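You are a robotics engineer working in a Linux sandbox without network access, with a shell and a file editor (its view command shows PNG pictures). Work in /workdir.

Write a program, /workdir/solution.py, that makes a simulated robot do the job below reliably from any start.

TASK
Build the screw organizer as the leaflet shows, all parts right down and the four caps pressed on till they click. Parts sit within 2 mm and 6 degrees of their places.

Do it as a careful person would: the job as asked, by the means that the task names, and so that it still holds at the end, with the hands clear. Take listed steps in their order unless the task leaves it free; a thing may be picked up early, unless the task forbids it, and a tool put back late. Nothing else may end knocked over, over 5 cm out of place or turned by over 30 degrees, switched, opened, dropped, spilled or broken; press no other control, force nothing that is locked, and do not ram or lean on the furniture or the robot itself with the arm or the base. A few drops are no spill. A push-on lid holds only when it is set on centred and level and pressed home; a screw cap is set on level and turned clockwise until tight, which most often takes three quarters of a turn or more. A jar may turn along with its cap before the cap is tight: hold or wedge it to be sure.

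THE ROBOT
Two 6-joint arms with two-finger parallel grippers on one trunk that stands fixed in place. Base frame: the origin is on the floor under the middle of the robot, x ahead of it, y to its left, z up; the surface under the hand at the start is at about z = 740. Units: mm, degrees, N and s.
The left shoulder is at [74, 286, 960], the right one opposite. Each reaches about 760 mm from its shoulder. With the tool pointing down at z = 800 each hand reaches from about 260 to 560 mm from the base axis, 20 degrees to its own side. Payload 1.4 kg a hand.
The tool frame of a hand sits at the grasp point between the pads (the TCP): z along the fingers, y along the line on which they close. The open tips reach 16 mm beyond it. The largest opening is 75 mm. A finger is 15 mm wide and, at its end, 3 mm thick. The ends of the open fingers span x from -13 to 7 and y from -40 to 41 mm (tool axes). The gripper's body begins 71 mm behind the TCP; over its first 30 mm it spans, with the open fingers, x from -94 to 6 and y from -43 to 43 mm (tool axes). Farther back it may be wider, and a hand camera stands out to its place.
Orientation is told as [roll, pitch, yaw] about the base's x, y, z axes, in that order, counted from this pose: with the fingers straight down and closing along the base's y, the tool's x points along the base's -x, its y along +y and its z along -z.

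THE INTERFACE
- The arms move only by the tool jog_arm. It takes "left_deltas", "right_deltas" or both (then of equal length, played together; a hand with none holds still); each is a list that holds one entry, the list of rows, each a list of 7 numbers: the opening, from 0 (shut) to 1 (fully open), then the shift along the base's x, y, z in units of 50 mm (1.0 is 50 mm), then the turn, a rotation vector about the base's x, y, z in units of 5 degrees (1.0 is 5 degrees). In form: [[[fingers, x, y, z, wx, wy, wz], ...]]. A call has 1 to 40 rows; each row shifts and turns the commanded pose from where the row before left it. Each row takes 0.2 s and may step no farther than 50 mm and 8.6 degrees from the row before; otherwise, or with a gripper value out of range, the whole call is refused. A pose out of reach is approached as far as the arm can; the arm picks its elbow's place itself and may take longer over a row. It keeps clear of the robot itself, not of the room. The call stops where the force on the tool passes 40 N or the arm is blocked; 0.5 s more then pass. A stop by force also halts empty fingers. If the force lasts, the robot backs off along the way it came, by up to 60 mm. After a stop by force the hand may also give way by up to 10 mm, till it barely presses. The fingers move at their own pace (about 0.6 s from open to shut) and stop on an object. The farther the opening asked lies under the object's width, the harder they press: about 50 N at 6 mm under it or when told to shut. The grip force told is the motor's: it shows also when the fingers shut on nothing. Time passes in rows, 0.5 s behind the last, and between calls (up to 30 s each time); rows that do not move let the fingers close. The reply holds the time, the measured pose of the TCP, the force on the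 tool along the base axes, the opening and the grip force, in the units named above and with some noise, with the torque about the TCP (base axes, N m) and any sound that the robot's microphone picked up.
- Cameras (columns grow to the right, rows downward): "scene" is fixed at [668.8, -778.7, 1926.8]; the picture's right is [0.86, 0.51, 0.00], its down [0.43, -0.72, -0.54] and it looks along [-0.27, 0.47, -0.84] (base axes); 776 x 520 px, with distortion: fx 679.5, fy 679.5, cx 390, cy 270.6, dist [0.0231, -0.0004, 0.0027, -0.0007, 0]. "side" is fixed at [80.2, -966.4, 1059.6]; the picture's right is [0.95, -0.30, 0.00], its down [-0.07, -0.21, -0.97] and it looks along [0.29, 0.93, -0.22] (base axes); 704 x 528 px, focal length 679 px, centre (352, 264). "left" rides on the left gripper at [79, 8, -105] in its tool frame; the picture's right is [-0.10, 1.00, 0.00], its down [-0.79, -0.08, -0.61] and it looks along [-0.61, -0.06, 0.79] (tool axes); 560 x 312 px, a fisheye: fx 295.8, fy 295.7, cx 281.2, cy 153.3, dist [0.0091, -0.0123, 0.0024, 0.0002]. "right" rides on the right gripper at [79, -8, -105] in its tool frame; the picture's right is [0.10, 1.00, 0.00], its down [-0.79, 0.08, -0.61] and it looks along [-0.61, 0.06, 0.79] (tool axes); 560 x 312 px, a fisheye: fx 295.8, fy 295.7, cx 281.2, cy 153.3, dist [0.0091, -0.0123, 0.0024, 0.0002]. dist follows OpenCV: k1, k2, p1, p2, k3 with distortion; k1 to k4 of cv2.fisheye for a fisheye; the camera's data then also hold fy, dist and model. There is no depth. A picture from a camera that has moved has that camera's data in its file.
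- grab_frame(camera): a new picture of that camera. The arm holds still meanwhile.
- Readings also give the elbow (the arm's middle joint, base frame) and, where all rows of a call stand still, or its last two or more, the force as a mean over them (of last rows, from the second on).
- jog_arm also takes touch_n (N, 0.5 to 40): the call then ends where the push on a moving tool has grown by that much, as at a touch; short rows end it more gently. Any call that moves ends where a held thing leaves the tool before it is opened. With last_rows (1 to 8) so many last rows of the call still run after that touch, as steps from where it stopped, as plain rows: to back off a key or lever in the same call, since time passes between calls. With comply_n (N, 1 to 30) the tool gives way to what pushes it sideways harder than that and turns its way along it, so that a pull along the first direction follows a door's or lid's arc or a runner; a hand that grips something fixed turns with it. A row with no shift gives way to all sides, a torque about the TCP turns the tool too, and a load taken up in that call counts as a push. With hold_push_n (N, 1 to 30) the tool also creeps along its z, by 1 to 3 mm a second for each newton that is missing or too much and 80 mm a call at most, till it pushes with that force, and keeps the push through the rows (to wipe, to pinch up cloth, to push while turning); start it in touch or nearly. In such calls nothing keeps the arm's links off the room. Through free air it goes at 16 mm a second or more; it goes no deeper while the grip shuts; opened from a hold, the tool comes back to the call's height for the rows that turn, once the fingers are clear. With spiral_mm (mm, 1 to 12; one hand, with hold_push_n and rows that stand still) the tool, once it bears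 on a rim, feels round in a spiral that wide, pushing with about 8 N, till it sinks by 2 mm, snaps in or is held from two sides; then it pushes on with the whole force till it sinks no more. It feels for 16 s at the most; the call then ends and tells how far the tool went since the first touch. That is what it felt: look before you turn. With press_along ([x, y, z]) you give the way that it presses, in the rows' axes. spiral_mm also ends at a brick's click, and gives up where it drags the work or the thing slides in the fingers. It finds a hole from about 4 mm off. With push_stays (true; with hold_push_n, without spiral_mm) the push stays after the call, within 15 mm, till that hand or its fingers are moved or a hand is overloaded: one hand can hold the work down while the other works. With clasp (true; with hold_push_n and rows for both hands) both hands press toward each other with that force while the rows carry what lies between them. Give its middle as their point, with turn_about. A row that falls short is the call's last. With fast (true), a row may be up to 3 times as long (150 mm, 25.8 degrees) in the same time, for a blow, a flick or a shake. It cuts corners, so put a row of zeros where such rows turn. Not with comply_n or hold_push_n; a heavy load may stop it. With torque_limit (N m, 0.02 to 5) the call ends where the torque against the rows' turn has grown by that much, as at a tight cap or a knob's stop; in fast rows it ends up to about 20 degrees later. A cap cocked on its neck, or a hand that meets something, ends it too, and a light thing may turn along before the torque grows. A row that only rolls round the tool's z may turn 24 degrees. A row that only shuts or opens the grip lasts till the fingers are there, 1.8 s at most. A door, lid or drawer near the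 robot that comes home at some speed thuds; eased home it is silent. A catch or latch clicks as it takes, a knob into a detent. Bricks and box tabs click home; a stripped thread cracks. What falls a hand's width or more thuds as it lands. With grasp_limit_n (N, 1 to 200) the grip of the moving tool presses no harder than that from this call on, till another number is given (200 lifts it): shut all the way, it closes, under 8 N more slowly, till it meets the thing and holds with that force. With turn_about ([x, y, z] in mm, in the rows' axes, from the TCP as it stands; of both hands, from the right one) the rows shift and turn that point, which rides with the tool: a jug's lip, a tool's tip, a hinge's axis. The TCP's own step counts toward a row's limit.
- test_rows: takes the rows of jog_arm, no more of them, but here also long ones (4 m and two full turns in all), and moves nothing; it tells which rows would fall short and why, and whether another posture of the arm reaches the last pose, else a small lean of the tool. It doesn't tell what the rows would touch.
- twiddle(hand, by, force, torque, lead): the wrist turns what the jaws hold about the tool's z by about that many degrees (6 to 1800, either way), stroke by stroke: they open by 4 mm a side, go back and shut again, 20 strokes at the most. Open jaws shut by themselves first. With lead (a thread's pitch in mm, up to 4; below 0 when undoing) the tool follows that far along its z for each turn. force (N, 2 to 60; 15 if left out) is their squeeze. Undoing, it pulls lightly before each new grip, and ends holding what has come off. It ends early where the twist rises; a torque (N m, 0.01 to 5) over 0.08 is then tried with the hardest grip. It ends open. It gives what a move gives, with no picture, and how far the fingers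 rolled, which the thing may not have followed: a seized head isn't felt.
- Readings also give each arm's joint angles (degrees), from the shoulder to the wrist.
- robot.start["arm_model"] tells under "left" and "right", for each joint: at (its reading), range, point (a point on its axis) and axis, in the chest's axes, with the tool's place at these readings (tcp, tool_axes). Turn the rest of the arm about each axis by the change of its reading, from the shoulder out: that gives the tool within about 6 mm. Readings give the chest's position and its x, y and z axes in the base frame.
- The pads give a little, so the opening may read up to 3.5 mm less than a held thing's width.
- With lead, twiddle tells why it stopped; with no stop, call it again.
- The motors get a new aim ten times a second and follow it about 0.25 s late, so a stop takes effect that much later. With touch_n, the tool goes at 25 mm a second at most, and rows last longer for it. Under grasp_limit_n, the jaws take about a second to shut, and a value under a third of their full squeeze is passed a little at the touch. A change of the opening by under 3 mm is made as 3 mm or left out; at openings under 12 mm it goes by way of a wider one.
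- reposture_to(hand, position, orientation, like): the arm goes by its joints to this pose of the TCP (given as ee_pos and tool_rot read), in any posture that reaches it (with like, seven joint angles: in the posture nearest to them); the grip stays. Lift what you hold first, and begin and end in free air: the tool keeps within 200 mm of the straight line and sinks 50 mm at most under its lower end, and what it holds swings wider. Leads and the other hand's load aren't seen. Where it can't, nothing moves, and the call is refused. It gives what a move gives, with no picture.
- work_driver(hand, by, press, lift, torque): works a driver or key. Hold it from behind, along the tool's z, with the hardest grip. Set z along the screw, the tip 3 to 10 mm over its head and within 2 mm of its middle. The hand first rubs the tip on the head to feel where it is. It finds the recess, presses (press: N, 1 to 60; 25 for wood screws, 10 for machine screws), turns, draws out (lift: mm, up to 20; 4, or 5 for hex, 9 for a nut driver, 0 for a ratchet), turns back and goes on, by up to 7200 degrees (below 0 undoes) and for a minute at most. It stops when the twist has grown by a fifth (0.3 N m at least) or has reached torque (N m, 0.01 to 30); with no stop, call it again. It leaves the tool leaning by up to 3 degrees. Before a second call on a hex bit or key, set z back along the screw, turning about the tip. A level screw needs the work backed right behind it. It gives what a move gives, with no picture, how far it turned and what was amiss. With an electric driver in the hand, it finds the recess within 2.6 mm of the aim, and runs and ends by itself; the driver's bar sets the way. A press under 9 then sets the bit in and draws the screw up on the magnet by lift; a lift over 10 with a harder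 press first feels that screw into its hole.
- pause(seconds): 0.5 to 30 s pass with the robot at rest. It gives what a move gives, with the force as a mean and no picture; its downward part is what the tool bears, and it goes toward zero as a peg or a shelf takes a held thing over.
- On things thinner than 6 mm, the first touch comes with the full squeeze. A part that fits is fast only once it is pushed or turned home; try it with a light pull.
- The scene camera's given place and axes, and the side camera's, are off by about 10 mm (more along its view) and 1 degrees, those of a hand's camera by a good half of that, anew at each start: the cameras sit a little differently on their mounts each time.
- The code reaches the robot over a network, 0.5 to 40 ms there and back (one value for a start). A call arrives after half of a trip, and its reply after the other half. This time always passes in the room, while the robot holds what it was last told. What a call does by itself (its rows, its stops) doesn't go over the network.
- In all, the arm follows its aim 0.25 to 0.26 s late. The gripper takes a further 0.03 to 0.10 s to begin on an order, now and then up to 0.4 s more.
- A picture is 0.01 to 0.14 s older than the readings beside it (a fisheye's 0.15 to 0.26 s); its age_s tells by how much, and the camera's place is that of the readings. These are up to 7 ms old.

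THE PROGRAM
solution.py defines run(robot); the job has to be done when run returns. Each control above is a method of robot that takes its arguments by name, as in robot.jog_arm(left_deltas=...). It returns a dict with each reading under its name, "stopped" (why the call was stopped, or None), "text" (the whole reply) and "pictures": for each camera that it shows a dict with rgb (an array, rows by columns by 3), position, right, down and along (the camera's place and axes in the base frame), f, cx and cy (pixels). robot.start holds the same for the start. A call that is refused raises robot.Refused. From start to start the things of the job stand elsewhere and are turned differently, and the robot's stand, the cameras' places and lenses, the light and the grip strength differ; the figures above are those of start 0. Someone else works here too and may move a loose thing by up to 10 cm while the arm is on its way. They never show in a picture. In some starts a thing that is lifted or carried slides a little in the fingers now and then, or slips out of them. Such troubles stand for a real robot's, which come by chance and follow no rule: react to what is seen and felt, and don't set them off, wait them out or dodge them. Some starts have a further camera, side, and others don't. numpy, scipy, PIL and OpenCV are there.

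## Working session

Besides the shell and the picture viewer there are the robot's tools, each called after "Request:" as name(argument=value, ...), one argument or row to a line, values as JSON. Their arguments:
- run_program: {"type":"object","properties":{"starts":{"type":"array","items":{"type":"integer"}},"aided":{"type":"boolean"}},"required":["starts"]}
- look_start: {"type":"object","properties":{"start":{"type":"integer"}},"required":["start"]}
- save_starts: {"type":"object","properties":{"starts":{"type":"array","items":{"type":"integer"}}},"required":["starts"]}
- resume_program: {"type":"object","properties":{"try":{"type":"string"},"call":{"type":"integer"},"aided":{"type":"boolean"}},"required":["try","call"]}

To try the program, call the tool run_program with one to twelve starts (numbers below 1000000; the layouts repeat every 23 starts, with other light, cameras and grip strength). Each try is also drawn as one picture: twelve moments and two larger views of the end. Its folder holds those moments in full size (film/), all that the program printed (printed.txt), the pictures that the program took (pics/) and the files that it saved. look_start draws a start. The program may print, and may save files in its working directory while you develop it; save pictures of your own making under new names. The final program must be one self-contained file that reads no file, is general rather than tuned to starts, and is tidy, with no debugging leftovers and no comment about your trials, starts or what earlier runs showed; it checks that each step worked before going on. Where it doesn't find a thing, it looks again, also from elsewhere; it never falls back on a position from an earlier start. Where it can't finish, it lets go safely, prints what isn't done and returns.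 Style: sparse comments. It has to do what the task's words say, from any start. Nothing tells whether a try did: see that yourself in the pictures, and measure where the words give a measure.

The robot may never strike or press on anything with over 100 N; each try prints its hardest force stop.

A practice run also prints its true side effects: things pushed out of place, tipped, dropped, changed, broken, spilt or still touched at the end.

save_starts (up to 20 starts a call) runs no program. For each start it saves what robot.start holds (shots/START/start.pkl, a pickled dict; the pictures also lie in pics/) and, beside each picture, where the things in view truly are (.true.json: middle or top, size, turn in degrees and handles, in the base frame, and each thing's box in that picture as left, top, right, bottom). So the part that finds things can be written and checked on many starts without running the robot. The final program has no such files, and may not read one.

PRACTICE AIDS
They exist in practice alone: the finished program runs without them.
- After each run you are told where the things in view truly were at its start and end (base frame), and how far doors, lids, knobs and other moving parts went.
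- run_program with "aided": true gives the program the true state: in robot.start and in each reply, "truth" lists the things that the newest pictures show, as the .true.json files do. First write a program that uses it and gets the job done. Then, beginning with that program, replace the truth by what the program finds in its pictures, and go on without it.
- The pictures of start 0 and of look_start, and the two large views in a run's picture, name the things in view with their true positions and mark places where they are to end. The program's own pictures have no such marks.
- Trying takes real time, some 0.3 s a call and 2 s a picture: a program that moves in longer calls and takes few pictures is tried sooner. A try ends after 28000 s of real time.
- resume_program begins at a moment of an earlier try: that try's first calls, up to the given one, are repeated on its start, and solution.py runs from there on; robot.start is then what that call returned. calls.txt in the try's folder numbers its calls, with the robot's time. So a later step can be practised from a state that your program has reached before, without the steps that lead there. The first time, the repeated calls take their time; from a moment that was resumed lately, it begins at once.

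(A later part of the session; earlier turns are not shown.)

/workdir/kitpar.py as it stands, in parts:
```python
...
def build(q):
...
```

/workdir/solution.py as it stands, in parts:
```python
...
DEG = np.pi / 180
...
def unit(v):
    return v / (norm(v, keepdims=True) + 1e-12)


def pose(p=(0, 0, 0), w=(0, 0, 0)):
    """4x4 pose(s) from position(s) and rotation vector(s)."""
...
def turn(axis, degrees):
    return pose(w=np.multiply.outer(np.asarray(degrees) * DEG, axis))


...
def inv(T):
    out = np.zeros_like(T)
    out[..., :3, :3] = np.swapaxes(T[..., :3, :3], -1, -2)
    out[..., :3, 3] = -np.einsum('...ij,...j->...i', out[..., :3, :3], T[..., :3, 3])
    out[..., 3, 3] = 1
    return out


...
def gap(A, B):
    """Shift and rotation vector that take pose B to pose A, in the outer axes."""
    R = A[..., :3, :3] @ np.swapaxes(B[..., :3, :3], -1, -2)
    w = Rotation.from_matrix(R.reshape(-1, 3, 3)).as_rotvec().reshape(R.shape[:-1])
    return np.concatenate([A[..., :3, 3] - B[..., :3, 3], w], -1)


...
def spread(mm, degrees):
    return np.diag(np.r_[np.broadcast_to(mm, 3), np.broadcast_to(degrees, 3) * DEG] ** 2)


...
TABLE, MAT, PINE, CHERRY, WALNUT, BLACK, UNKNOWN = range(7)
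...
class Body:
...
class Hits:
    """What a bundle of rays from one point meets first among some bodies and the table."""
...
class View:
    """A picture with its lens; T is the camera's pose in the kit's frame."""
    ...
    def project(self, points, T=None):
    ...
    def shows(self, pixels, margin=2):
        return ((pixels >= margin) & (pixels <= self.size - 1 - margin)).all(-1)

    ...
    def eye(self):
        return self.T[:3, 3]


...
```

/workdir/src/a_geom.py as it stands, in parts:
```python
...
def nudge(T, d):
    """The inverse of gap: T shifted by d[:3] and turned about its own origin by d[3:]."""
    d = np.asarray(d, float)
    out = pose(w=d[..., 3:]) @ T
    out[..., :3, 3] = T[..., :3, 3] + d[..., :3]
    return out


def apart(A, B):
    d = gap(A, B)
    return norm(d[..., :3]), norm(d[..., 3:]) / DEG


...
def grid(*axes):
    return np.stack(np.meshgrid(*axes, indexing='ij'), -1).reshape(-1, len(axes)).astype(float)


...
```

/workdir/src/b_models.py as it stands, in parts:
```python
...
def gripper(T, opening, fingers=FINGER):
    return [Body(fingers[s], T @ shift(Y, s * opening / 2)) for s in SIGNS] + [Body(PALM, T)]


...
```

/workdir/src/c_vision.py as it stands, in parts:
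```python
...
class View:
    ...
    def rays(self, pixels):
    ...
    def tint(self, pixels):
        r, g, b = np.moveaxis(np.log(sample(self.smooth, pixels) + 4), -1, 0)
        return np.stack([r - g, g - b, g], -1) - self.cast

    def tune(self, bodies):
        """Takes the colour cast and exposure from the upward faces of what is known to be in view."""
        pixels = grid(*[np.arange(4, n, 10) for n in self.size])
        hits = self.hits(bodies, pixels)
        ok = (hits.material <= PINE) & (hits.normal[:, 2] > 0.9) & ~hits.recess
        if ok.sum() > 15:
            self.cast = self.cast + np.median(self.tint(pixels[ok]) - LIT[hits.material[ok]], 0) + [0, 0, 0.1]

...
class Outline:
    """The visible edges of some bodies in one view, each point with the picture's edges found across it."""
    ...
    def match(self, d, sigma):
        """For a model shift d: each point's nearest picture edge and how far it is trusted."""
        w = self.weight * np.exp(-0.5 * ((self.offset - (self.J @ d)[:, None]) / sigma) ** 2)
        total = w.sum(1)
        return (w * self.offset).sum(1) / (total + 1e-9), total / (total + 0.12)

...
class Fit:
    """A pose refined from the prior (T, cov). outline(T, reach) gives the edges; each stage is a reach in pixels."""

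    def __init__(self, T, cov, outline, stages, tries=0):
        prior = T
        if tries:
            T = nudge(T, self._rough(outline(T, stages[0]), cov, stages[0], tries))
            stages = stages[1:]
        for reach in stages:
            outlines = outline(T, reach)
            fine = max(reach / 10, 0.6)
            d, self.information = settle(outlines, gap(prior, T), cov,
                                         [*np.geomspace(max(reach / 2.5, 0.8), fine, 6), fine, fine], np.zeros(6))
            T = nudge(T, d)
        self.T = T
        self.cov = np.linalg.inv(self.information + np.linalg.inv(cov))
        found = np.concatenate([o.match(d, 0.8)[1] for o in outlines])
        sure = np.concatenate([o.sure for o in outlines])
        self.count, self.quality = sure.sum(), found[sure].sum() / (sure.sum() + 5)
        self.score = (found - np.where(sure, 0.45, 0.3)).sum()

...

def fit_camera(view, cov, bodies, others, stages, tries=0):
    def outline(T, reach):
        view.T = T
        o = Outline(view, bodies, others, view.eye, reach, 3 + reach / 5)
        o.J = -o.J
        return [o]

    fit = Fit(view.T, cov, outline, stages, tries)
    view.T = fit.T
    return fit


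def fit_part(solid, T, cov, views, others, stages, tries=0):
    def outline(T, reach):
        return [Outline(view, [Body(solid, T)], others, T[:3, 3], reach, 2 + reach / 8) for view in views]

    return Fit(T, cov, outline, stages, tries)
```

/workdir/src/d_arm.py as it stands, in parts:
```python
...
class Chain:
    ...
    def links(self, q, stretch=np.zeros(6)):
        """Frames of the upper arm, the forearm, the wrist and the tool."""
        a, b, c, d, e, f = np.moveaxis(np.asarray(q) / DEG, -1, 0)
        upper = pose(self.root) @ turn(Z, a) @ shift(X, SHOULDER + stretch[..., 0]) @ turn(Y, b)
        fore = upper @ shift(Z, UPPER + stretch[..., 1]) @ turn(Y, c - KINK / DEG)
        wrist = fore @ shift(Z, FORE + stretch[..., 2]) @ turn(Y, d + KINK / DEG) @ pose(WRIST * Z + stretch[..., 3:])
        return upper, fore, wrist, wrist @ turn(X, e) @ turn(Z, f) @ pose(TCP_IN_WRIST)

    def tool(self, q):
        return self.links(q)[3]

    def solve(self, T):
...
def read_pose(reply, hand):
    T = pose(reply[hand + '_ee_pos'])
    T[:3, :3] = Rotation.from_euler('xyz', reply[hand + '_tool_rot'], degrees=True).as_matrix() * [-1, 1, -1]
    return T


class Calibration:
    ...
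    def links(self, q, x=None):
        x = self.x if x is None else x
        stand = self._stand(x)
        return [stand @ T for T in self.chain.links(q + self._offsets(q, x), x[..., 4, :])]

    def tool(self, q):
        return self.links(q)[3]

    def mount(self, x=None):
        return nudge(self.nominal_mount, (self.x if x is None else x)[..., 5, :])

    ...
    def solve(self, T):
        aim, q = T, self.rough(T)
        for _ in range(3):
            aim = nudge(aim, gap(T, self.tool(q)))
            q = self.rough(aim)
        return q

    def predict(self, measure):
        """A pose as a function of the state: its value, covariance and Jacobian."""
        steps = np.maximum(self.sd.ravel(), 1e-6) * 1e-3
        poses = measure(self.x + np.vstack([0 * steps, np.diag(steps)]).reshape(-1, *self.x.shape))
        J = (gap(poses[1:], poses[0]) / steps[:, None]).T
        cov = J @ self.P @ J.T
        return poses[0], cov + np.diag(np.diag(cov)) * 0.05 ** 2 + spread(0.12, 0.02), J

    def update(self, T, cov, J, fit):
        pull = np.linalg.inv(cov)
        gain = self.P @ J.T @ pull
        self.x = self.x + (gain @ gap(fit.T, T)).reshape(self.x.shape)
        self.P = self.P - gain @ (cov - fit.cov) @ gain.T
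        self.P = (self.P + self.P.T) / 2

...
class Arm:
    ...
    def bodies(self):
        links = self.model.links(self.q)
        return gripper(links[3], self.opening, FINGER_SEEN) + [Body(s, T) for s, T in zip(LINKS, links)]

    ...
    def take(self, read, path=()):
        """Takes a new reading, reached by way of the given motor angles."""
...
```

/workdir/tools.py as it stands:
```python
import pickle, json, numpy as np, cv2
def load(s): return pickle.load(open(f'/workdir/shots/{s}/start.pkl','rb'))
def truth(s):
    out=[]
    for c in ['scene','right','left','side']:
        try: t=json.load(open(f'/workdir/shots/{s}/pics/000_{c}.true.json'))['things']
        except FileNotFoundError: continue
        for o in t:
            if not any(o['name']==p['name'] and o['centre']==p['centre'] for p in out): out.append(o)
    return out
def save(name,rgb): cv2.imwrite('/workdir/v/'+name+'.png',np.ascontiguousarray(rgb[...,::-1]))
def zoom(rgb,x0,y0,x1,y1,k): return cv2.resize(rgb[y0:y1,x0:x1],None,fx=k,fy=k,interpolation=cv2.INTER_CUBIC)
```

```bash
cd /workdir && mkdir -p dev && cat > build.py <<'EOF'
import sys,glob
src=''.join(open(f).read() for f in sorted(glob.glob('/workdir/src/*.py')))
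for extra in sys.argv[1:]: src+='\n\n'+open(f'/workdir/dev/{extra}.py').read()
open('/workdir/solution.py','w').write(src)
compile(src,'solution.py','exec'); print(len(src.splitlines()),'lines')
EOF
cat > env.py <<'EOF'
import os; os.environ['OMP_NUM_THREADS']='1'; os.environ['OPENBLAS_NUM_THREADS']='1'
import time,glob,sys
from tools import *
for f in sorted(glob.glob('/workdir/src/*.py')): exec(compile(open(f).read(),f,'exec'))
np.set_printoptions(precision=2,suppress=True,linewidth=170)
def kitc(s):
    t=truth(s); w=[o['centre'] for o in t if 'wall' in o['name'] or 'divider' in o['name']]
    C={0:(395,-120),9:(395,30),14:(395,30),17:(395,-20),2:(445,30),8:(445,30),3:(445,-70),6:(445,-70),11:(445,-20),13:(445,-20),21:(445,-120),7:(545,-220),10:(545,-220),20:(545,-220),22:(545,-120)}
    return np.array(C.get(s%23,(495,30)),float)
def kitT(s): return pose([*kitc(s),740])
def overlay(v,B,k=2,others=[],im=None):
    if im is None: im=cv2.resize(np.clip(v.smooth*1.3,0,255).astype(np.uint8),None,fx=k,fy=k,interpolation=cv2.INTER_CUBIC)
    o=Outline(v,B,others,v.eye,2,1.5)
    t,w=o.match(np.zeros(6),0.8)
    for u,ww in zip(o.pixels,w):
        cv2.circle(im,tuple(np.round(((u+.5)*k-.5)*16).astype(int)),8,(0,255,0) if ww>.5 else (255,0,255),-1,cv2.LINE_AA,4)
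    return im
def rp(f):
    p=json.load(open(f[:-4]+'.json')); p['rgb']=cv2.imread(f)[...,::-1].copy(); return p
class Fake:
    Refused=RuntimeError
    def __init__(s,start): s.start=start
EOF
cat > src/e_kit.py <<'EOF'


# ---------------------------------------------------------------- finding the kit

def match_kit(view, bodies, yaws, reach):
    """Slides a drawing of the kit over the picture as laid onto the table. Gives the score and the kit's offset."""
    step, weights, start = 5, np.array([3, 2, 0.6]), view.T
    sizes = np.array([135, 435])
    best = -1, np.eye(4)
    for yaw in yaws:
        view.T = turn(Z, -yaw) @ start
        xs, ys = (np.arange(-n, n + 1, step) for n in sizes)
        material = Hits(bodies, view.eye, unit(grid(xs, ys, [20]) - view.eye)).material
        drawing = np.float32(LIT[np.where(material == UNKNOWN, TABLE, material)] * weights).reshape(len(xs), -1, 3)
        xs, ys = (np.arange(-n, n + 1, step) for n in sizes + reach)
        pixels = view.project(grid(xs, ys, [20]))
        seen = view.shows(pixels) & (Hits(view.blockers, view.eye, unit(grid(xs, ys, [20]) - view.eye)).body < 0)
        laid = np.clip(view.tint(pixels), -1.2, 1.2) * weights
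        laid, seen = np.float32(laid * seen[:, None]).reshape(len(xs), -1, 3), np.float32(seen).reshape(len(xs), -1)

        def total(a, b):
            return cv2.matchTemplate(a, np.ascontiguousarray(b), cv2.TM_CCORR)

        ones = np.ones(drawing.shape[:2], np.float32)
        n = total(seen, ones) + 1
        a = np.stack([total(np.ascontiguousarray(laid[..., c]), ones) for c in range(3)], -1)
        b = np.stack([total(seen, drawing[..., c]) for c in range(3)], -1)
        score = (total(laid, drawing) - (a * b).sum(-1) / n) / np.sqrt(
            (total((laid ** 2).sum(-1), ones) - (a * a).sum(-1) / n + 50)
            * (total(seen, (drawing ** 2).sum(-1)) - (b * b).sum(-1) / n + 50))
        i, j = np.unravel_index(score.argmax(), score.shape)
        if score[i, j] > best[0]:
            best = score[i, j], turn(Z, yaw) @ pose([i * step - reach, j * step - reach, 0])
    view.T = start
    return best
EOF
cat > t20.py <<'EOF'
from env import *
stock=[Body(k.solid,T) for k in ORDER for T in k.stock]
for s in range(0,40):
    S=load(s); r=Fake(S); arms=[Arm(r,h) for h in ('left','right')]
    K=arms[0].model.kit
    v=View(S['pictures']['scene']); v.T=inv(K)@v.told; v.blockers=sum((a.bodies() for a in arms),[])
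    t=time.time(); sc,D=match_kit(v,KIT+stock,range(-30,31,5),350); t1=time.time()-t
    K=K@D
    for a in arms: a.model.kit=K
    v.T=inv(K)@v.told; v.blockers=sum((a.bodies() for a in arms),[])
    v.tune(KIT+stock)
    t=time.time(); 
    lever=np.eye(6); lever[:3,3:]=np.cross(np.eye(3),v.eye).T
    cov=lever@spread([6,6,6],[1,1,2.5])@lever.T+spread([10,10,15],.05)
    f=fit_camera(v,cov,KIT+stock,[],(14,6,3,2),600); t2=time.time()-t
    print(s,'%.2f'%sc,K[:2,3]-kitc(s),gap(D,np.eye(4))[5]/DEG,'q %.2f n %d'%(f.quality,f.count),gap(kitT(s)@v.T,v.told)*[1,1,1,57,57,57],'%.1f %.1f'%(t1,t2))
EOF
python t20.py
```

```text
0 0.68 [30. 15.] 0.0 q 0.59 n 1955 [-10.47  -0.4  -13.8   -0.21   0.73   0.49] 0.5 0.1
1 0.57 [-5. 35.] 0.0 q 0.64 n 1597 [-5.4   1.49 13.42 -0.55 -0.07 -0.27] 0.5 0.1
2 0.65 [ -5. -20.] 0.0 q 0.60 n 2018 [ 9.    7.12 -4.14  0.94 -0.05  0.4 ] 0.4 0.1
3 0.70 [ 15. -15.] 0.0 q 0.62 n 2003 [-2.16  2.2  -5.35  0.01 -0.26 -1.12] 0.4 0.1
4 0.62 [ 20. -25.] 0.0 q 0.70 n 1952 [-1.92 -5.01 -5.49  0.79  0.6  -0.19] 0.4 0.1
5 0.63 [-20.   5.] 0.0 q 0.65 n 1968 [ 10.58   5.11 -11.49   0.04  -0.38  -0.37] 0.4 0.1
6 0.61 [-25. -15.] 0.0 q 0.70 n 1933 [-4.24 12.08  5.76  0.32 -0.46  1.21] 0.4 0.1
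7 0.71 [ 5. -5.] 0.0 q 0.66 n 1921 [-5.51 -2.82  7.85  0.15 -0.05  0.26] 0.4 0.1
8 0.67 [-5.  0.] 0.0 q 0.62 n 2059 [ 7.   11.48  1.82 -0.54 -0.1   0.04] 0.4 0.1
9 0.68 [ 20. -20.] 0.0 q 0.63 n 2052 [ -8.64  -1.06 -14.74   0.23   0.75  -0.11] 0.4 0.1
10 0.75 [-5.  5.] 0.0 q 0.68 n 1200 [-7.17 15.79 -8.33 -0.37 -0.52 -0.41] 0.4 0.1
11 0.75 [5. 5.] 0.0 q 0.66 n 2039 [  0.76 -17.51 -16.96  -0.     0.76  -0.15] 0.4 0.1
12 0.68 [10.  0.] 0.0 q 0.69 n 1922 [-6.62  0.45 -7.77  0.19  0.37 -0.23] 0.4 0.1
13 0.73 [ 10. -30.] 0.0 q 0.62 n 1237 [ 7.54  6.89 12.59  0.95  0.7  -0.02] 0.4 0.1
14 0.72 [  0. -15.] 0.0 q 0.65 n 2008 [ 6.22  2.74  9.64  0.75  0.28 -0.07] 0.4 0.1
15 0.73 [-5.  5.] 0.0 q 0.62 n 2400 [-3.13 -5.1  -5.38  0.12 -0.55 -0.11] 0.4 0.1
16 0.73 [-10.   0.] 0.0 q 0.64 n 2054 [-0.8   3.63 -6.36 -0.4  -0.11  0.52] 0.4 0.1
17 0.69 [-10.   0.] 0.0 q 0.63 n 2242 [6.44 3.47 0.73 0.03 0.16 0.44] 0.4 0.1
18 0.74 [-10.  20.] 0.0 q 0.59 n 2070 [  5.57 -13.17  -0.46  -0.14  -0.68   0.2 ] 0.4 0.1
19 0.64 [25.  0.] 0.0 q 0.70 n 1856 [-3.09  0.39 -8.23 -0.3   0.38 -0.98] 0.4 0.1
20 0.67 [15. 20.] 0.0 q 0.67 n 2163 [ 6.8   6.2  -1.55 -1.18  0.75  0.14] 0.4 0.1
21 0.62 [-5. 10.] 0.0 q 0.68 n 1621 [ 10.21  10.99 -16.01  -0.51   0.34  -0.22] 0.4 0.1
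22 0.63 [ 5. 10.] 0.0 q 0.70 n 1851 [  6.88   0.38 -23.94   0.24   0.45  -0.36] 0.4 0.1
23 0.63 [ -5. -15.] 0.0 q 0.64 n 1850 [ -1.52 -10.25 -21.74   0.67   0.17   0.1 ] 0.4 0.1
24 0.66 [ 10. -20.] 0.0 q 0.63 n 2078 [-0.31 -1.84  2.58  1.05  0.18  0.14] 0.4 0.1
25 0.76 [-25.  25.] 0.0 q 0.57 n 1167 [12.96  6.81 13.11 -0.79  0.   -0.81] 0.4 0.1
26 0.77 [-15.  20.] 0.0 q 0.60 n 1559 [  9.17   3.84 -11.54  -0.83  -0.61  -0.17] 0.4 0.1
27 0.70 [-40.   5.] 0.0 q 0.58 n 1120 [-12.   -12.82  27.01   0.07  -0.92  -0.66] 0.4 0.1
28 0.81 [-10.   5.] 0.0 q 0.68 n 1393 [-0.35  2.27 14.19 -0.46 -0.25 -0.13] 0.4 0.1
29 0.66 [  0. -45.] 0.0 q 0.61 n 1777 [ 4.37  3.01 -4.54  1.01  1.11  0.27] 0.4 0.1
30 0.75 [ -5. -10.] 0.0 q 0.69 n 2321 [ 17.64 -13.19  -4.62   0.74   0.12   0.03] 0.5 0.1
31 0.75 [-15.   0.] 0.0 q 0.60 n 1596 [ 9.   -4.25 11.9   0.11 -0.09 -0.02] 0.4 0.1
32 0.66 [-25.   5.] 0.0 q 0.66 n 1707 [ 8.78 -4.01 12.08 -0.34 -0.49 -0.59] 0.4 0.1
33 0.73 [10.  5.] 0.0 q 0.64 n 2038 [11.4  -4.03  2.87  0.23  1.35 -0.47] 0.4 0.1
34 0.64 [ 0. 30.] 0.0 q 0.66 n 2003 [ 6.19 -5.19  3.1  -1.06 -0.05 -0.09] 0.4 0.1
35 0.77 [5. 5.] 0.0 q 0.61 n 2382 [ 5.5  -0.31  5.75 -0.26  0.56 -0.07] 0.4 0.1
36 0.67 [ 15. -10.] 0.0 q 0.60 n 2003 [ -2.29   5.86 -10.36   0.61   0.11   0.98] 0.5 0.1
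37 0.65 [  0. -10.] 0.0 q 0.71 n 1884 [ 6.84  0.95  5.84  0.61  0.19 -0.29] 0.4 0.1
38 0.71 [  0. -30.] 0.0 q 0.63 n 1933 [ 6.72  6.83  3.2   0.65  0.24 -0.37] 0.4 0.1
39 0.70 [0. 0.] 0.0 q 0.63 n 1988 [  1.67 -13.75  -6.27   0.16   0.02  -0.28] 0.4 0.1
```

```bash
cd /workdir && python - <<'EOF'
import re
p='src/c_vision.py'; s=open(p).read()
s=s.replace('''    def __init__(self, T, cov, outline, stages, tries=0):
        prior = T
        if tries:''','''    def __init__(self, prior, cov, outline, stages, tries=0, start=None):
        T = prior if start is None else start
        if tries:''')
s=s.replace('''def fit_camera(view, cov, bodies, others, stages, tries=0):''','''def fit_camera(view, cov, bodies, others, stages, tries=0, start=None):''')
s=s.replace("fit = Fit(view.T, cov, outline, stages, tries)","fit = Fit(view.T, cov, outline, stages, tries, start)")
s=s.replace('''def fit_part(solid, T, cov, views, others, stages, tries=0):
    def outline(T, reach):
        return [Outline(view, [Body(solid, T)], others, T[:3, 3], reach, 2 + reach / 8) for view in views]
''','''def fit_bodies(build, T, cov, views, others, stages, tries=0):
    """Fits the pose T of whatever build(T) gives."""
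    def outline(T, reach):
        return [Outline(view, build(T), others, T[:3, 3], reach, 2 + reach / 8) for view in views]
''')
s+='''

def fit_part(solid, *args):
    return fit_bodies(lambda T: [Body(solid, T)], *args)


def stages_for(pixels):
    """Search reaches and the number of trial poses for a doubt of so many pixels."""
    reach = float(np.clip(3 * pixels + 2.5, 3, 45))
    return [reach] + [r for r in (12, 5, 2.5) if r < reach * 0.7 or r < 3], int(reach * 40) if reach > 7 else 0
'''
open(p,'w').write(s)
EOF
cat > t21.py <<'EOF'
from env import *
stock=[Body(k.solid,T) for k in ORDER for T in k.stock]
def doubt(view,cov,points):
    ds=RANDOM.normal(size=(20,6))@np.linalg.cholesky(cov).T
    return np.sqrt(np.mean((view.project(points,nudge(view.T,ds))-view.project(points))**2))
def fingers(arm,view,opening):
    model=arm.model
    T,cov,J=model.predict(lambda x: view.T@inv(model.mount(x)))
    keep,view.blockers=view.blockers,[]
    px=np.sqrt(np.trace(cov[:3,:3])/3)*2.5
    fit=fit_bodies(lambda T: gripper(T,opening,FINGER_SEEN)[:2],T,cov+spread(.3,.1),[view],KIT+stock,*stages_for(px))
    view.blockers=keep
    if fit.quality>.5: model.update(T,cov+spread(.3,.1),J,fit)
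    return fit
def place(arm,view):
    model=arm.model
    view.T,cov,J=model.predict(lambda x: model.links(arm.q,x)[3]@model.mount(x)); T=view.T
    px=doubt(view,cov,view.eye+300*view.rays(view.size*grid((.2,.8),(.2,.6))))
    start=None
    view.blockers=arm.bodies()
    if px>10:
        sc,D=match_kit(view,KIT+stock,(-6,-3,0,3,6),80); start=inv(D)@T; px=8
        print('   match %.2f'%sc,D[:2,3])
    view.tune(KIT+stock)
    fit=fit_camera(view,cov,KIT+stock,[],*stages_for(px),start)
    if fit.quality>.4: model.update(T,cov,J,fit)
    return fit,px,gap(fit.T,T)
D=pickle.load(open('exp1fits.pkl','rb'))
for s in (3,9,12,21):
  S,kit,log=pickle.load(open(f'runs/006_start{s}/log.pkl','rb'))
  for h in ('left','right'):
    arm=Arm(Fake(S),h); arm.model.kit=pose([*(kitc(s)+RANDOM.normal(size=2)*18),740])
    rec=D[s,h][3]; print(s,h)
    last=None;k=0
    for e in log:
        if e[0]=='move':
            arm.take(arm.chain.solve(read_pose(e[2],h)),[arm.read]); arm.opening=e[2][h+'_opening']
        elif e[1]==h:
            v=View(e[2]); t=time.time(); v.T=arm.tool@arm.model.mount()
            op=75 if arm.opening>73 else 0 if arm.opening<2 else arm.opening
            f=fingers(arm,v,op)
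            g,px,d=place(arm,v)
            ref=pose([0,0,-740])@rec[k]['T']; k+=1
            print('  op %.0f fq %.2f n %d'%(op,f.quality,f.count),arm.model.x[5]*[1,1,1,57,57,57],'px %.1f q %.2f n %d'%(px,g.quality,g.count),d*[1,1,1,57,57,57],'ref %.1f %.2f'%apart(g.T,ref),'%.2fs'%(time.time()-t))
EOF
python t21.py
```

```text
3 left
   match 0.47 [0. 0.]
  op 75 fq 0.61 n 356 [3.13 5.63 1.62 0.3  0.05 0.49] px 8.0 q 0.65 n 321 [ 4.66 -3.36 -0.91  0.79  1.1   0.35] ref 310.1 71.28 0.21s
  op 75 fq 0.61 n 356 [3.09 5.65 1.74 0.34 0.05 0.47] px 1.4 q 0.64 n 470 [-1.04 -0.15 -0.48 -0.04 -0.11 -0.2 ] ref 453.1 5.82 0.03s
  op 45 fq 0.62 n 343 [2.89 4.76 2.07 0.27 0.01 0.14] px 1.7 q 0.70 n 693 [-0.23  1.61  1.14 -0.13  0.26  0.01] ref 568.6 20.41 0.05s
  op 23 fq 0.67 n 259 [ 2.59  4.23  2.44  0.25 -0.02 -0.09] px 1.5 q 0.63 n 857 [ 0.76 -0.84  1.92 -0.18 -0.1   0.06] ref 458.0 52.79 0.04s
  op 23 fq 0.70 n 258 [ 2.36  3.89  2.65  0.26 -0.03 -0.24] px 0.7 q 0.64 n 909 [ 0.52  0.11 -0.25  0.13 -0.08  0.14] ref 452.4 13.21 0.04s
  op 0 fq 0.71 n 175 [ 2.71  4.08  2.65  0.32 -0.1  -0.23] px 0.8 q 0.61 n 1670 [ 0.12  3.31  0.54 -0.39 -0.39 -0.08] ref 420.5 102.83 0.05s
  op 75 fq 0.70 n 355 [ 2.92  4.19  2.55  0.31 -0.12 -0.19] px 0.8 q 0.64 n 1539 [ 0.01  1.06  0.08 -0.03  0.01 -0.  ] ref 479.9 15.29 0.05s
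  op 75 fq 0.70 n 355 [ 2.99  4.27  2.48  0.3  -0.12 -0.15] px 0.7 q 0.61 n 1358 [ 0.03  0.33  0.15 -0.06 -0.03 -0.05] ref 422.0 11.14 0.05s
  op 45 fq 0.61 n 344 [ 3.01  4.2   2.52  0.29 -0.13 -0.17] px 0.9 q 0.73 n 1083 [-0.54 -0.16 -0.45  0.08 -0.09 -0.03] ref 570.0 55.21 0.04s
  op 22 fq 0.71 n 259 [ 2.91  4.07  2.62  0.29 -0.14 -0.23] px 0.6 q 0.70 n 689 [-0.13 -0.2  -0.86  0.17 -0.08 -0.1 ] ref 410.1 22.81 0.04s
  op 22 fq 0.65 n 258 [ 2.81  3.98  2.67  0.28 -0.13 -0.26] px 0.6 q 0.66 n 520 [-0.17 -0.28 -0.33  0.03 -0.03 -0.05] ref 450.2 4.85 0.03s
  op 0 fq 0.66 n 176 [ 2.88  3.99  2.67  0.28 -0.14 -0.25] px 0.7 q 0.65 n 1775 [ 0.14  1.64  0.19 -0.08 -0.05  0.08] ref 509.6 53.50 0.05s
  op 75 fq 0.57 n 356 [ 3.03  4.    2.55  0.29 -0.15 -0.27] px 0.7 q 0.66 n 1258 [0.19 0.76 0.03 0.13 0.04 0.12] ref 409.9 65.66 0.05s
  op 75 fq 0.54 n 356 [ 3.11  4.04  2.45  0.3  -0.16 -0.28] px 0.7 q 0.67 n 1342 [ 0.31  0.33 -0.08  0.1   0.03  0.02] ref 462.2 7.06 0.05s
3 right
   match 0.84 [ 15. -20.]
  op 75 fq 0.60 n 367 [ 2.68 -2.32 -7.12 -0.15  0.5  -1.39] px 8.0 q 0.50 n 1149 [-19.85  24.15  -0.07  -1.77  -0.66   0.49] ref 444.6 62.10 0.20s
  op 75 fq 0.59 n 367 [ 2.49 -2.63 -7.28 -0.16  0.58 -1.51] px 1.4 q 0.56 n 1031 [ 0.04  0.28 -0.56 -0.01  0.19  0.04] ref 456.0 5.20 0.04s
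  op 45 fq 0.64 n 361 [ 2.57 -0.59 -7.01  0.16  0.48 -0.79] px 2.5 q 0.67 n 1294 [-0.93  0.56 -1.43  0.2  -0.13  0.1 ] ref 415.6 48.52 0.07s
  op 22 fq 0.67 n 274 [ 2.13  0.15 -6.58  0.25  0.47 -0.54] px 1.5 q 0.68 n 584 [ 0.37 -0.24 -0.45 -0.03 -0.15  0.02] ref 308.5 19.62 0.04s
  op 22 fq 0.67 n 274 [ 1.87  0.45 -6.32  0.27  0.45 -0.44] px 0.7 q 0.66 n 138 [-0.4  -0.03 -0.1  -0.    0.06 -0.02] ref 431.3 10.84 0.03s
  op 0 fq 0.49 n 244 [ 2.21  0.54 -6.23  0.3   0.36 -0.42] px 0.8 q 0.65 n 1197 [ 1.26 -2.11 -0.42  0.13 -0.13  0.03] ref 484.7 64.66 0.05s
  op 75 fq 0.60 n 368 [ 2.48  0.46 -6.35  0.27  0.31 -0.45] px 0.9 q 0.60 n 1182 [0.12 0.92 0.36 0.11 0.19 0.23] ref 660.7 100.63 0.05s
  op 75 fq 0.63 n 368 [ 2.59  0.32 -6.49  0.26  0.32 -0.5 ] px 0.5 q 0.66 n 983 [ 0.11  0.27  0.22 -0.08 -0.07  0.06] ref 422.5 12.57 0.04s
  op 45 fq 0.64 n 361 [ 2.59  0.49 -6.46  0.29  0.31 -0.41] px 0.8 q 0.64 n 853 [ 0.28  0.22 -0.08  0.07 -0.04  0.11] ref 278.3 64.76 0.04s
  op 22 fq 0.57 n 273 [ 2.46  0.54 -6.36  0.28  0.32 -0.38] px 0.8 q 0.62 n 964 [ 0.88 -0.11  0.69 -0.13 -0.13  0.07] ref 517.4 44.81 0.05s
  op 22 fq 0.61 n 273 [ 2.36  0.63 -6.24  0.28  0.3  -0.35] px 0.6 q 0.62 n 930 [ 0.3  -0.39  0.54 -0.05 -0.09  0.02] ref 460.2 5.34 0.05s
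  op 0 fq 0.52 n 254 [ 2.36  0.63 -6.28  0.28  0.31 -0.35] px 1.0 q 0.70 n 894 [-0.65 -0.14 -0.06  0.05  0.12 -0.1 ] ref 449.2 66.03 0.05s
  op 75 fq 0.49 n 368 [ 2.38  0.64 -6.29  0.28  0.31 -0.35] px 0.8 q 0.68 n 892 [ 0.52 -0.08  0.15  0.09 -0.08  0.03] ref 457.3 108.76 0.04s
  op 75 fq 0.49 n 368 [ 2.43  0.68 -6.27  0.29  0.3  -0.35] px 0.6 q 0.68 n 858 [ 0.48  0.04 -0.24 -0.01  0.12  0.03] ref 460.5 6.64 0.04s
9 left
   match 0.57 [10. 20.]
  op 75 fq 0.59 n 362 [ 1.95 -2.55 -0.22 -0.07 -0.39  0.19] px 8.0 q 0.62 n 1221 [-14.89 -29.16   4.51   1.39  -1.56  -2.7 ] ref 298.8 60.62 0.22s
  op 75 fq 0.60 n 362 [ 1.98 -2.28 -0.24 -0.02 -0.4   0.29] px 1.7 q 0.76 n 1347 [-0.55  0.98 -0.09  0.15  0.06  0.01] ref 388.8 10.54 0.06s
  op 45 fq 0.60 n 355 [ 1.63 -2.9  -0.02 -0.08 -0.36  0.04] px 2.2 q 0.72 n 918 [-2.17  1.   -1.17  0.85 -0.16  0.03] ref 467.9 126.23 0.05s
  op 22 fq 0.66 n 353 [ 1.12 -3.45  0.24 -0.12 -0.3  -0.16] px 1.0 q 0.67 n 473 [ 0.33 -0.22  0.29 -0.11  0.1  -0.04] ref 351.9 56.57 0.03s
  op 22 fq 0.63 n 354 [ 0.86 -3.72  0.44 -0.14 -0.29 -0.27] px 0.6 q 0.71 n 797 [-0.23 -0.25  0.13 -0.01 -0.   -0.04] ref 415.9 9.72 0.04s
  op 0 fq 0.55 n 289 [ 0.81 -3.54  0.35 -0.1  -0.21 -0.22] px 1.0 q 0.67 n 442 [-1.22 -0.19  0.22 -0.32 -0.06 -0.06] ref 422.8 24.71 0.03s
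  op 75 fq 0.66 n 362 [ 1.03 -3.47  0.28 -0.1  -0.26 -0.18] px 0.9 q 0.68 n 1209 [-0.84  0.01  0.11  0.02 -0.23 -0.06] ref 483.9 55.77 0.05s
  op 75 fq 0.66 n 362 [ 1.16 -3.41  0.2  -0.11 -0.28 -0.15] px 0.5 q 0.65 n 1323 [-0.28 -0.11 -0.26 -0.11 -0.1   0.02] ref 387.9 6.98 0.05s
  op 45 fq 0.65 n 355 [ 1.21 -3.49  0.23 -0.11 -0.29 -0.18] px 0.8 q 0.71 n 597 [-0.4  -0.77 -0.65  0.13 -0.07 -0.07] ref 446.1 67.51 0.04s
  op 23 fq 0.68 n 354 [ 1.1  -3.61  0.29 -0.13 -0.28 -0.22] px 0.6 q 0.60 n 1778 [ 0.52  0.4  -0.06 -0.06 -0.18  0.01] ref 348.1 76.92 0.06s
  op 23 fq 0.64 n 354 [ 1.01 -3.7   0.38 -0.13 -0.29 -0.27] px 0.6 q 0.63 n 1881 [-0.26  0.18 -0.23 -0.02  0.05  0.05] ref 400.2 7.61 0.06s
  op 0 fq 0.48 n 291 [ 1.05 -3.69  0.38 -0.13 -0.29 -0.27] px 0.6 q 0.70 n 1154 [ 0.21 -0.64 -0.47 -0.18 -0.12 -0.03] ref 386.5 52.06 0.05s
  op 75 fq 0.62 n 361 [ 1.19 -3.6   0.31 -0.13 -0.31 -0.22] px 0.8 q 0.65 n 1009 [-0.24 -0.32 -0.04  0.01 -0.06  0.12] ref 462.7 43.00 0.05s
  op 75 fq 0.61 n 361 [ 1.28 -3.49  0.24 -0.12 -0.31 -0.17] px 0.5 q 0.71 n 837 [ 0.05 -0.04 -0.51  0.02  0.02  0.12] ref 373.4 8.29 0.04s
9 right
   match 0.72 [ -4.21 -15.24]
  op 75 fq 0.53 n 363 [ 0.56  3.38  3.06 -1.04 -0.33  0.14] px 8.0 q 0.55 n 1045 [-20.85  15.88   5.54  -0.08  -2.19  -2.15] ref 281.8 93.83 0.20s
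  op 75 fq 0.51 n 363 [ 0.59  3.    2.99 -1.12 -0.31  0.03] px 1.6 q 0.64 n 997 [-0.39  0.15 -0.49 -0.    0.03  0.14] ref 395.1 10.53 0.06s
  op 45 fq 0.58 n 356 [ 0.27  3.39  3.15 -1.06 -0.3   0.16] px 1.5 q 0.56 n 1025 [-1.07 -0.64  0.55  0.08  0.01 -0.02] ref 527.1 22.28 0.05s
  op 23 fq 0.48 n 353 [ 0.31  3.46  3.14 -1.04 -0.31  0.18] px 0.9 q 0.63 n 826 [ 0.71  0.23  0.07  0.06 -0.02 -0.09] ref 343.5 25.82 0.04s
  op 23 fq 0.51 n 353 [-0.19  3.52  3.33 -1.02 -0.29  0.19] px 0.9 q 0.57 n 817 [-0.06  0.5   0.45  0.1   0.05  0.04] ref 428.5 8.77 0.04s
  op 0 fq 0.31 n 250 [-0.15  3.55  3.34 -1.01 -0.3   0.19] px 1.2 q 0.63 n 908 [ 0.64  0.32 -0.87 -0.12  0.03  0.  ] ref 281.2 27.52 0.04s
  op 75 fq 0.62 n 363 [ 0.01  3.29  3.15 -1.01 -0.29  0.07] px 0.8 q 0.62 n 791 [ 0.17  0.19  0.21  0.17 -0.1   0.02] ref 484.5 35.59 0.04s
  op 75 fq 0.62 n 363 [ 0.14  3.05  3.05 -1.01 -0.29 -0.04] px 0.6 q 0.62 n 713 [ 0.14  0.13 -0.5   0.04  0.06 -0.04] ref 385.8 4.68 0.04s
  op 45 fq 0.58 n 357 [ 0.16  3.16  3.14 -0.98 -0.32  0.  ] px 0.9 q 0.63 n 1613 [-0.57 -0.66 -0.01  0.08 -0.26  0.05] ref 447.5 90.51 0.05s
  op 23 fq 0.58 n 352 [ 0.    3.18  3.22 -0.99 -0.3   0.01] px 0.8 q 0.59 n 924 [ 0.16  0.59  0.45  0.07 -0.02  0.03] ref 264.4 73.47 0.04s
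  op 23 fq 0.50 n 352 [-0.11  3.12  3.26 -0.99 -0.29 -0.02] px 0.5 q 0.58 n 976 [-0.19  0.29 -0.38  0.    0.06  0.06] ref 417.5 8.49 0.05s
  op 0 fq 0.54 n 285 [-0.17  3.04  3.23 -0.99 -0.26 -0.08] px 0.8 q 0.66 n 1244 [ 0.17 -0.15 -0.59 -0.11 -0.2  -0.07] ref 576.0 49.10 0.05s
  op 75 fq 0.66 n 361 [ 0.09  2.97  3.14 -0.99 -0.28 -0.1 ] px 0.8 q 0.59 n 1637 [-0.27 -1.36  0.21 -0.   -0.08 -0.06] ref 408.6 68.37 0.06s
  op 75 fq 0.64 n 361 [ 0.17  2.91  3.03 -0.98 -0.27 -0.13] px 0.6 q 0.61 n 1574 [ 0.06 -0.63 -0.18 -0.11 -0.08 -0.04] ref 379.6 7.27 0.05s
12 left
   match 0.57 [-5.78 14.72]
  op 75 fq 0.47 n 364 [-3.07  3.35 -6.94  0.12  0.04  0.14] px 8.0 q 0.68 n 502 [32.53 -2.28 17.46  0.18  3.43 -3.6 ] ref 498.2 33.86 0.19s
  op 75 fq 0.56 n 367 [ 2.16  4.59 -7.35  0.29  0.49  0.27] px 1.7 q 0.67 n 1317 [-2.65  1.26 -1.39 -0.04 -0.51 -0.07] ref 472.2 5.26 0.09s
  op 45 fq 0.53 n 360 [ 2.02  2.69 -6.96 -0.01  0.4  -0.42] px 2.2 q 0.72 n 1453 [-1.17  1.6  -1.22  0.08 -0.29 -0.09] ref 466.6 16.45 0.08s
  op 23 fq 0.56 n 275 [ 1.6   2.14 -6.23  0.01  0.33 -0.64] px 1.7 q 0.73 n 1204 [ 1.01 -1.52  0.61  0.03  0.12  0.07] ref 449.1 59.56 0.06s
  op 23 fq 0.59 n 276 [ 1.31  1.81 -5.98 -0.01  0.33 -0.74] px 0.6 q 0.76 n 1188 [ 0.2  -0.08  0.43  0.06 -0.06  0.02] ref 502.3 5.29 0.04s
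  op 0 fq 0.47 n 209 [ 1.37  1.8  -5.96 -0.02  0.31 -0.75] px 0.9 q 0.68 n 1612 [ 0.2   0.74  0.45 -0.01 -0.04 -0.02] ref 481.7 76.02 0.05s
  op 75 fq 0.59 n 365 [ 1.78  2.08 -6.28  0.    0.34 -0.65] px 0.8 q 0.71 n 693 [-0.07 -1.18  0.   -0.15  0.06 -0.02] ref 481.5 85.60 0.04s
  op 75 fq 0.55 n 365 [ 1.95  2.32 -6.48  0.04  0.36 -0.56] px 0.7 q 0.70 n 626 [ 0.26 -0.66  0.07 -0.07 -0.08 -0.08] ref 482.7 7.33 0.03s
  op 45 fq 0.51 n 359 [ 1.9   2.32 -6.5   0.05  0.37 -0.58] px 0.8 q 0.45 n 111 [ 0.42 -0.01  0.42 -0.01  0.01  0.01] ref 487.8 33.88 0.03s
  op 23 fq 0.47 n 276 [ 2.11  2.26 -6.47  0.04  0.33 -0.58] px 0.8 q 0.70 n 1137 [ 0.12  1.55 -0.31 -0.08 -0.02  0.03] ref 510.8 82.26 0.05s
  op 23 fq 0.55 n 274 [ 1.99  2.05 -6.34  0.04  0.33 -0.67] px 0.5 q 0.68 n 1300 [ 0.24  0.4   0.3  -0.05 -0.06 -0.06] ref 511.1 7.93 0.05s
  op 0 fq 0.46 n 209 [ 2.02  2.08 -6.35  0.04  0.33 -0.67] px 0.9 q 0.68 n 1597 [ 0.65  0.34 -0.11  0.04 -0.13  0.08] ref 580.8 27.28 0.05s
  op 75 fq 0.57 n 367 [ 2.07  2.18 -6.44  0.04  0.33 -0.64] px 0.8 q 0.69 n 1837 [-0.2  -0.07 -0.2   0.09  0.05 -0.  ] ref 574.5 53.06 0.05s
  op 75 fq 0.57 n 368 [ 2.12  2.27 -6.5   0.05  0.33 -0.61] px 0.6 q 0.66 n 2018 [ 0.01  0.04 -0.11 -0.02 -0.    0.16] ref 493.5 7.02 0.06s
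12 right
   match 0.74 [20.23  3.95]
  op 75 fq 0.61 n 397 [-10.42  -0.97   6.88   0.47  -1.01   0.1 ] px 8.0 q 0.56 n 1264 [-1.13  4.69  3.19 -4.98  0.17  2.12] ref 455.3 46.98 0.23s
  op 75 fq 0.63 n 396 [-10.49  -1.19   6.75   0.43  -1.03   0.05] px 1.2 q 0.62 n 1196 [ 0.22  0.21  0.24  0.12  0.01 -0.13] ref 476.3 6.71 0.05s
  op 45 fq 0.59 n 382 [-10.83  -1.03   7.05   0.45  -0.98   0.1 ] px 1.6 q 0.67 n 1513 [-0.26  1.08 -0.14 -0.12 -0.17  0.12] ref 432.5 16.54 0.08s
  op 23 fq 0.48 n 285 [-11.    -1.07   6.95   0.45  -0.88   0.1 ] px 1.2 q 0.71 n 714 [-0.12 -0.18 -0.    0.3  -0.12 -0.1 ] ref 506.9 97.30 0.03s
  op 23 fq 0.47 n 299 [-11.05  -1.14   6.94   0.43  -0.86   0.09] px 0.7 q 0.67 n 703 [-0.3   0.16  0.14  0.12 -0.03 -0.01] ref 496.7 4.72 0.04s
  op 0 fq 0.57 n 196 [-11.06  -1.3    6.99   0.37  -0.81   0.03] px 1.0 q 0.70 n 891 [ 0.15  0.07 -0.21  0.02 -0.02 -0.03] ref 476.9 84.72 0.04s
  op 75 fq 0.57 n 395 [-11.07  -1.47   6.98   0.34  -0.83  -0.01] px 0.9 q 0.64 n 1133 [ 0.16  0.4  -0.56 -0.03  0.14  0.06] ref 532.4 66.02 0.05s
  op 75 fq 0.51 n 395 [-11.05  -1.47   6.96   0.34  -0.83  -0.02] px 0.6 q 0.68 n 990 [ 0.27 -0.04  0.38 -0.02 -0.13 -0.01] ref 486.3 7.79 0.05s
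  op 45 fq 0.56 n 382 [-11.08  -1.43   7.     0.34  -0.82  -0.  ] px 0.8 q 0.65 n 1033 [ 0.23 -0.42 -0.45 -0.12 -0.01 -0.04] ref 372.6 31.69 0.05s
  op 23 fq 0.48 n 283 [-11.09  -1.43   6.99   0.35  -0.81   0.  ] px 1.0 q 0.70 n 1011 [-0.57 -0.14 -0.03  0.06  0.09 -0.06] ref 616.9 125.39 0.04s
  op 23 fq 0.52 n 294 [-11.2   -1.22   7.14   0.37  -0.82   0.1 ] px 0.7 q 0.70 n 1163 [ 0.6  -0.02  0.22 -0.03 -0.2  -0.  ] ref 510.6 7.52 0.05s
  op 0 fq 0.31 n 199 [-11.22  -1.21   7.14   0.37  -0.82   0.1 ] px 0.7 q 0.71 n 905 [ 0.3  -0.27  0.01 -0.05 -0.06 -0.07] ref 494.1 53.82 0.04s
  op 75 fq 0.58 n 394 [-11.19  -1.24   7.12   0.37  -0.83   0.08] px 0.9 q 0.65 n 1251 [-0.05  0.01 -0.3  -0.02  0.03 -0.05] ref 541.5 128.79 0.06s
  op 75 fq 0.58 n 394 [-11.16  -1.26   7.11   0.37  -0.83   0.06] px 0.6 q 0.65 n 1458 [-0.01  0.26  0.18  0.1  -0.02 -0.01] ref 505.3 8.02 0.06s
21 left
   match 0.50 [-15.  15.]
  op 75 fq 0.49 n 390 [-1.26 -0.59 -4.73  0.05 -0.04 -0.08] px 8.0 q 0.61 n 1276 [  0.98 -11.6    8.38  -1.11   0.1    1.43] ref 439.1 38.07 0.22s
  op 75 fq 0.54 n 391 [-0.2   2.66 -7.61 -0.06 -0.14  0.7 ] px 1.2 q 0.64 n 1271 [-0.15  0.09  0.15 -0.01  0.04 -0.06] ref 458.3 7.38 0.07s
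  op 45 fq 0.42 n 383 [ 0.2   2.62 -7.24 -0.06 -0.39  0.7 ] px 2.6 q 0.73 n 779 [ 2.83 -2.28 -0.38  0.41  0.49  0.25] ref 274.7 129.91 0.05s
  op 22 fq 0.60 n 290 [-1.05  1.41 -6.32 -0.2  -0.34  0.25] px 1.0 q 0.70 n 1098 [ 0.54  0.59 -1.01  0.02 -0.05  0.09] ref 525.2 54.49 0.04s
  op 22 fq 0.57 n 290 [-1.36  1.06 -6.1  -0.23 -0.31  0.11] px 0.6 q 0.74 n 1073 [-0.37 -0.19  0.58 -0.15  0.05 -0.02] ref 478.6 8.19 0.04s
  op 0 fq 0.48 n 235 [-1.32  1.04 -6.09 -0.22 -0.32  0.11] px 0.9 q 0.63 n 1661 [-0.56  0.19  0.02 -0.01  0.08 -0.07] ref 601.6 59.14 0.06s
  op 75 fq 0.52 n 390 [-0.7   1.13 -6.45 -0.21 -0.37  0.09] px 0.7 q 0.75 n 402 [-1.9  -1.24 -0.12 -0.09  0.32 -0.12] ref 369.6 84.24 0.03s
  op 75 fq 0.54 n 391 [-0.45  1.23 -6.64 -0.22 -0.39  0.13] px 0.6 q 0.70 n 299 [-0.51 -0.27 -0.4   0.06  0.12  0.05] ref 427.2 8.73 0.03s
  op 45 fq 0.51 n 383 [-0.51  1.16 -6.68 -0.23 -0.35  0.09] px 0.9 q 0.70 n 628 [-0.14  0.6   0.85  0.09  0.04  0.07] ref 455.8 54.08 0.03s
  op 22 fq 0.55 n 290 [-0.63  1.11 -6.54 -0.24 -0.35  0.08] px 0.7 q 0.65 n 1240 [-0.97 -0.23  0.43 -0.03  0.24 -0.02] ref 598.1 20.67 0.04s
  op 22 fq 0.57 n 290 [-0.73  1.06 -6.43 -0.24 -0.36  0.06] px 0.6 q 0.64 n 1130 [ 0.19 -0.82 -0.09 -0.12 -0.18 -0.06] ref 480.8 6.09 0.04s
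  op 0 fq 0.45 n 237 [-0.7   1.09 -6.44 -0.23 -0.35  0.06] px 0.7 q 0.62 n 1134 [ 0.1   0.5   0.22  0.08 -0.    0.06] ref 423.9 81.39 0.05s
  op 75 fq 0.65 n 391 [-0.61  1.19 -6.57 -0.23 -0.34  0.1 ] px 0.7 q 0.64 n 1165 [-0.21  0.75  0.25  0.11 -0.04 -0.05] ref 468.6 46.84 0.04s
  op 75 fq 0.62 n 391 [-0.55  1.24 -6.67 -0.24 -0.33  0.13] px 0.6 q 0.68 n 1332 [-0.19  0.27  0.06  0.04 -0.    0.  ] ref 481.3 11.86 0.05s
21 right
   match 0.79 [-10. -50.]
  op 75 fq 0.58 n 366 [ 5.29 -2.92 -8.59  0.22  0.03 -0.55] px 8.0 q 0.62 n 536 [16.34 44.73 -2.98  1.52  1.74 -0.41] ref 412.7 72.09 0.19s
  op 75 fq 0.61 n 366 [ 5.3  -3.18 -8.68  0.13  0.06 -0.62] px 1.5 q 0.61 n 1121 [ 0.2   0.06 -0.97  0.12 -0.16  0.09] ref 473.0 7.68 0.05s
  op 45 fq 0.51 n 358 [ 5.22 -2.63 -8.25  0.14 -0.02 -0.44] px 1.7 q 0.64 n 1055 [ 0.11  1.44  0.04 -0.17 -0.11 -0.19] ref 586.5 124.39 0.06s
  op 23 fq 0.49 n 275 [ 5.26 -2.68 -8.22  0.12 -0.04 -0.45] px 1.5 q 0.61 n 1086 [ 0.4   0.43 -0.42 -0.13 -0.13 -0.01] ref 424.6 17.26 0.05s
  op 23 fq 0.46 n 276 [ 5.25 -2.67 -8.24  0.13 -0.03 -0.44] px 0.7 q 0.61 n 1118 [ 0.04  0.01 -0.15  0.05 -0.04 -0.1 ] ref 470.0 9.13 0.05s
  op 0 fq 0.41 n 210 [ 5.46 -2.66 -8.26  0.15 -0.07 -0.42] px 1.1 q 0.65 n 868 [-0.02  1.25 -0.05  0.04  0.1  -0.03] ref 365.0 53.34 0.04s
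  op 75 fq 0.60 n 365 [ 5.53 -2.99 -8.48  0.14 -0.05 -0.52] px 1.5 q 0.74 n 680 [ 1.41 -0.67 -1.09  0.    0.12  0.07] ref 472.0 75.70 0.04s
  op 75 fq 0.64 n 365 [ 5.56 -3.18 -8.63  0.13 -0.02 -0.6 ] px 0.7 q 0.72 n 341 [ 0.78 -0.32  0.53 -0.04 -0.19  0.03] ref 439.2 8.70 0.03s
  op 45 fq 0.60 n 360 [ 5.68 -2.75 -8.74  0.18 -0.05 -0.44] px 0.7 q 0.67 n 1222 [ 0.15 -1.13 -0.33  0.05 -0.21 -0.01] ref 430.8 64.17 0.04s
  op 22 fq 0.54 n 275 [ 5.47 -2.56 -8.49  0.18 -0.05 -0.38] px 0.7 q 0.68 n 937 [ 0.07  0.3   0.14  0.01 -0.06  0.04] ref 585.4 119.06 0.04s
  op 22 fq 0.53 n 275 [ 5.3  -2.34 -8.29  0.19 -0.05 -0.31] px 0.5 q 0.65 n 929 [ 0.21  0.24 -0.11  0.04 -0.04  0.02] ref 486.8 7.91 0.04s
  op 0 fq 0.54 n 211 [ 5.27 -2.37 -8.29  0.17 -0.05 -0.33] px 0.8 q 0.68 n 1275 [-0.13 -0.21  0.04 -0.09  0.02 -0.12] ref 524.0 44.60 0.04s
  op 75 fq 0.55 n 365 [ 5.29 -2.5  -8.37  0.16 -0.03 -0.38] px 0.5 q 0.62 n 1037 [-0.09  0.36 -0.01  0.01  0.09  0.07] ref 344.1 45.07 0.04s
  op 75 fq 0.53 n 367 [ 5.3  -2.58 -8.42  0.15 -0.02 -0.41] px 0.6 q 0.67 n 1048 [ 0.27 -0.03  0.16 -0.02 -0.11  0.04] ref 484.7 10.17 0.05s
```

```bash
cd /workdir && sed -e 's/^for s in (3,9,12,21):/ims=[]\nfor s in (3,):/' -e 's/^            print(.  op.*/            if k in (8,10,12): b=v.blockers; v.blockers=[]; im=overlay(v,gripper(arm.tool,op,FINGER_SEEN)[:2],2); v.blockers=b; ims.append(overlay(v,KIT+stock,2,im=im)[100:,160:960])/' t21.py > t22.py && echo "save('a',np.hstack([np.vstack(ims[:3]),np.vstack(ims[3:])]))" >> t22.py && python t22.py
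```

```text
3 left
   match 0.47 [0. 0.]
3 right
   match 0.84 [ 15. -20.]
```

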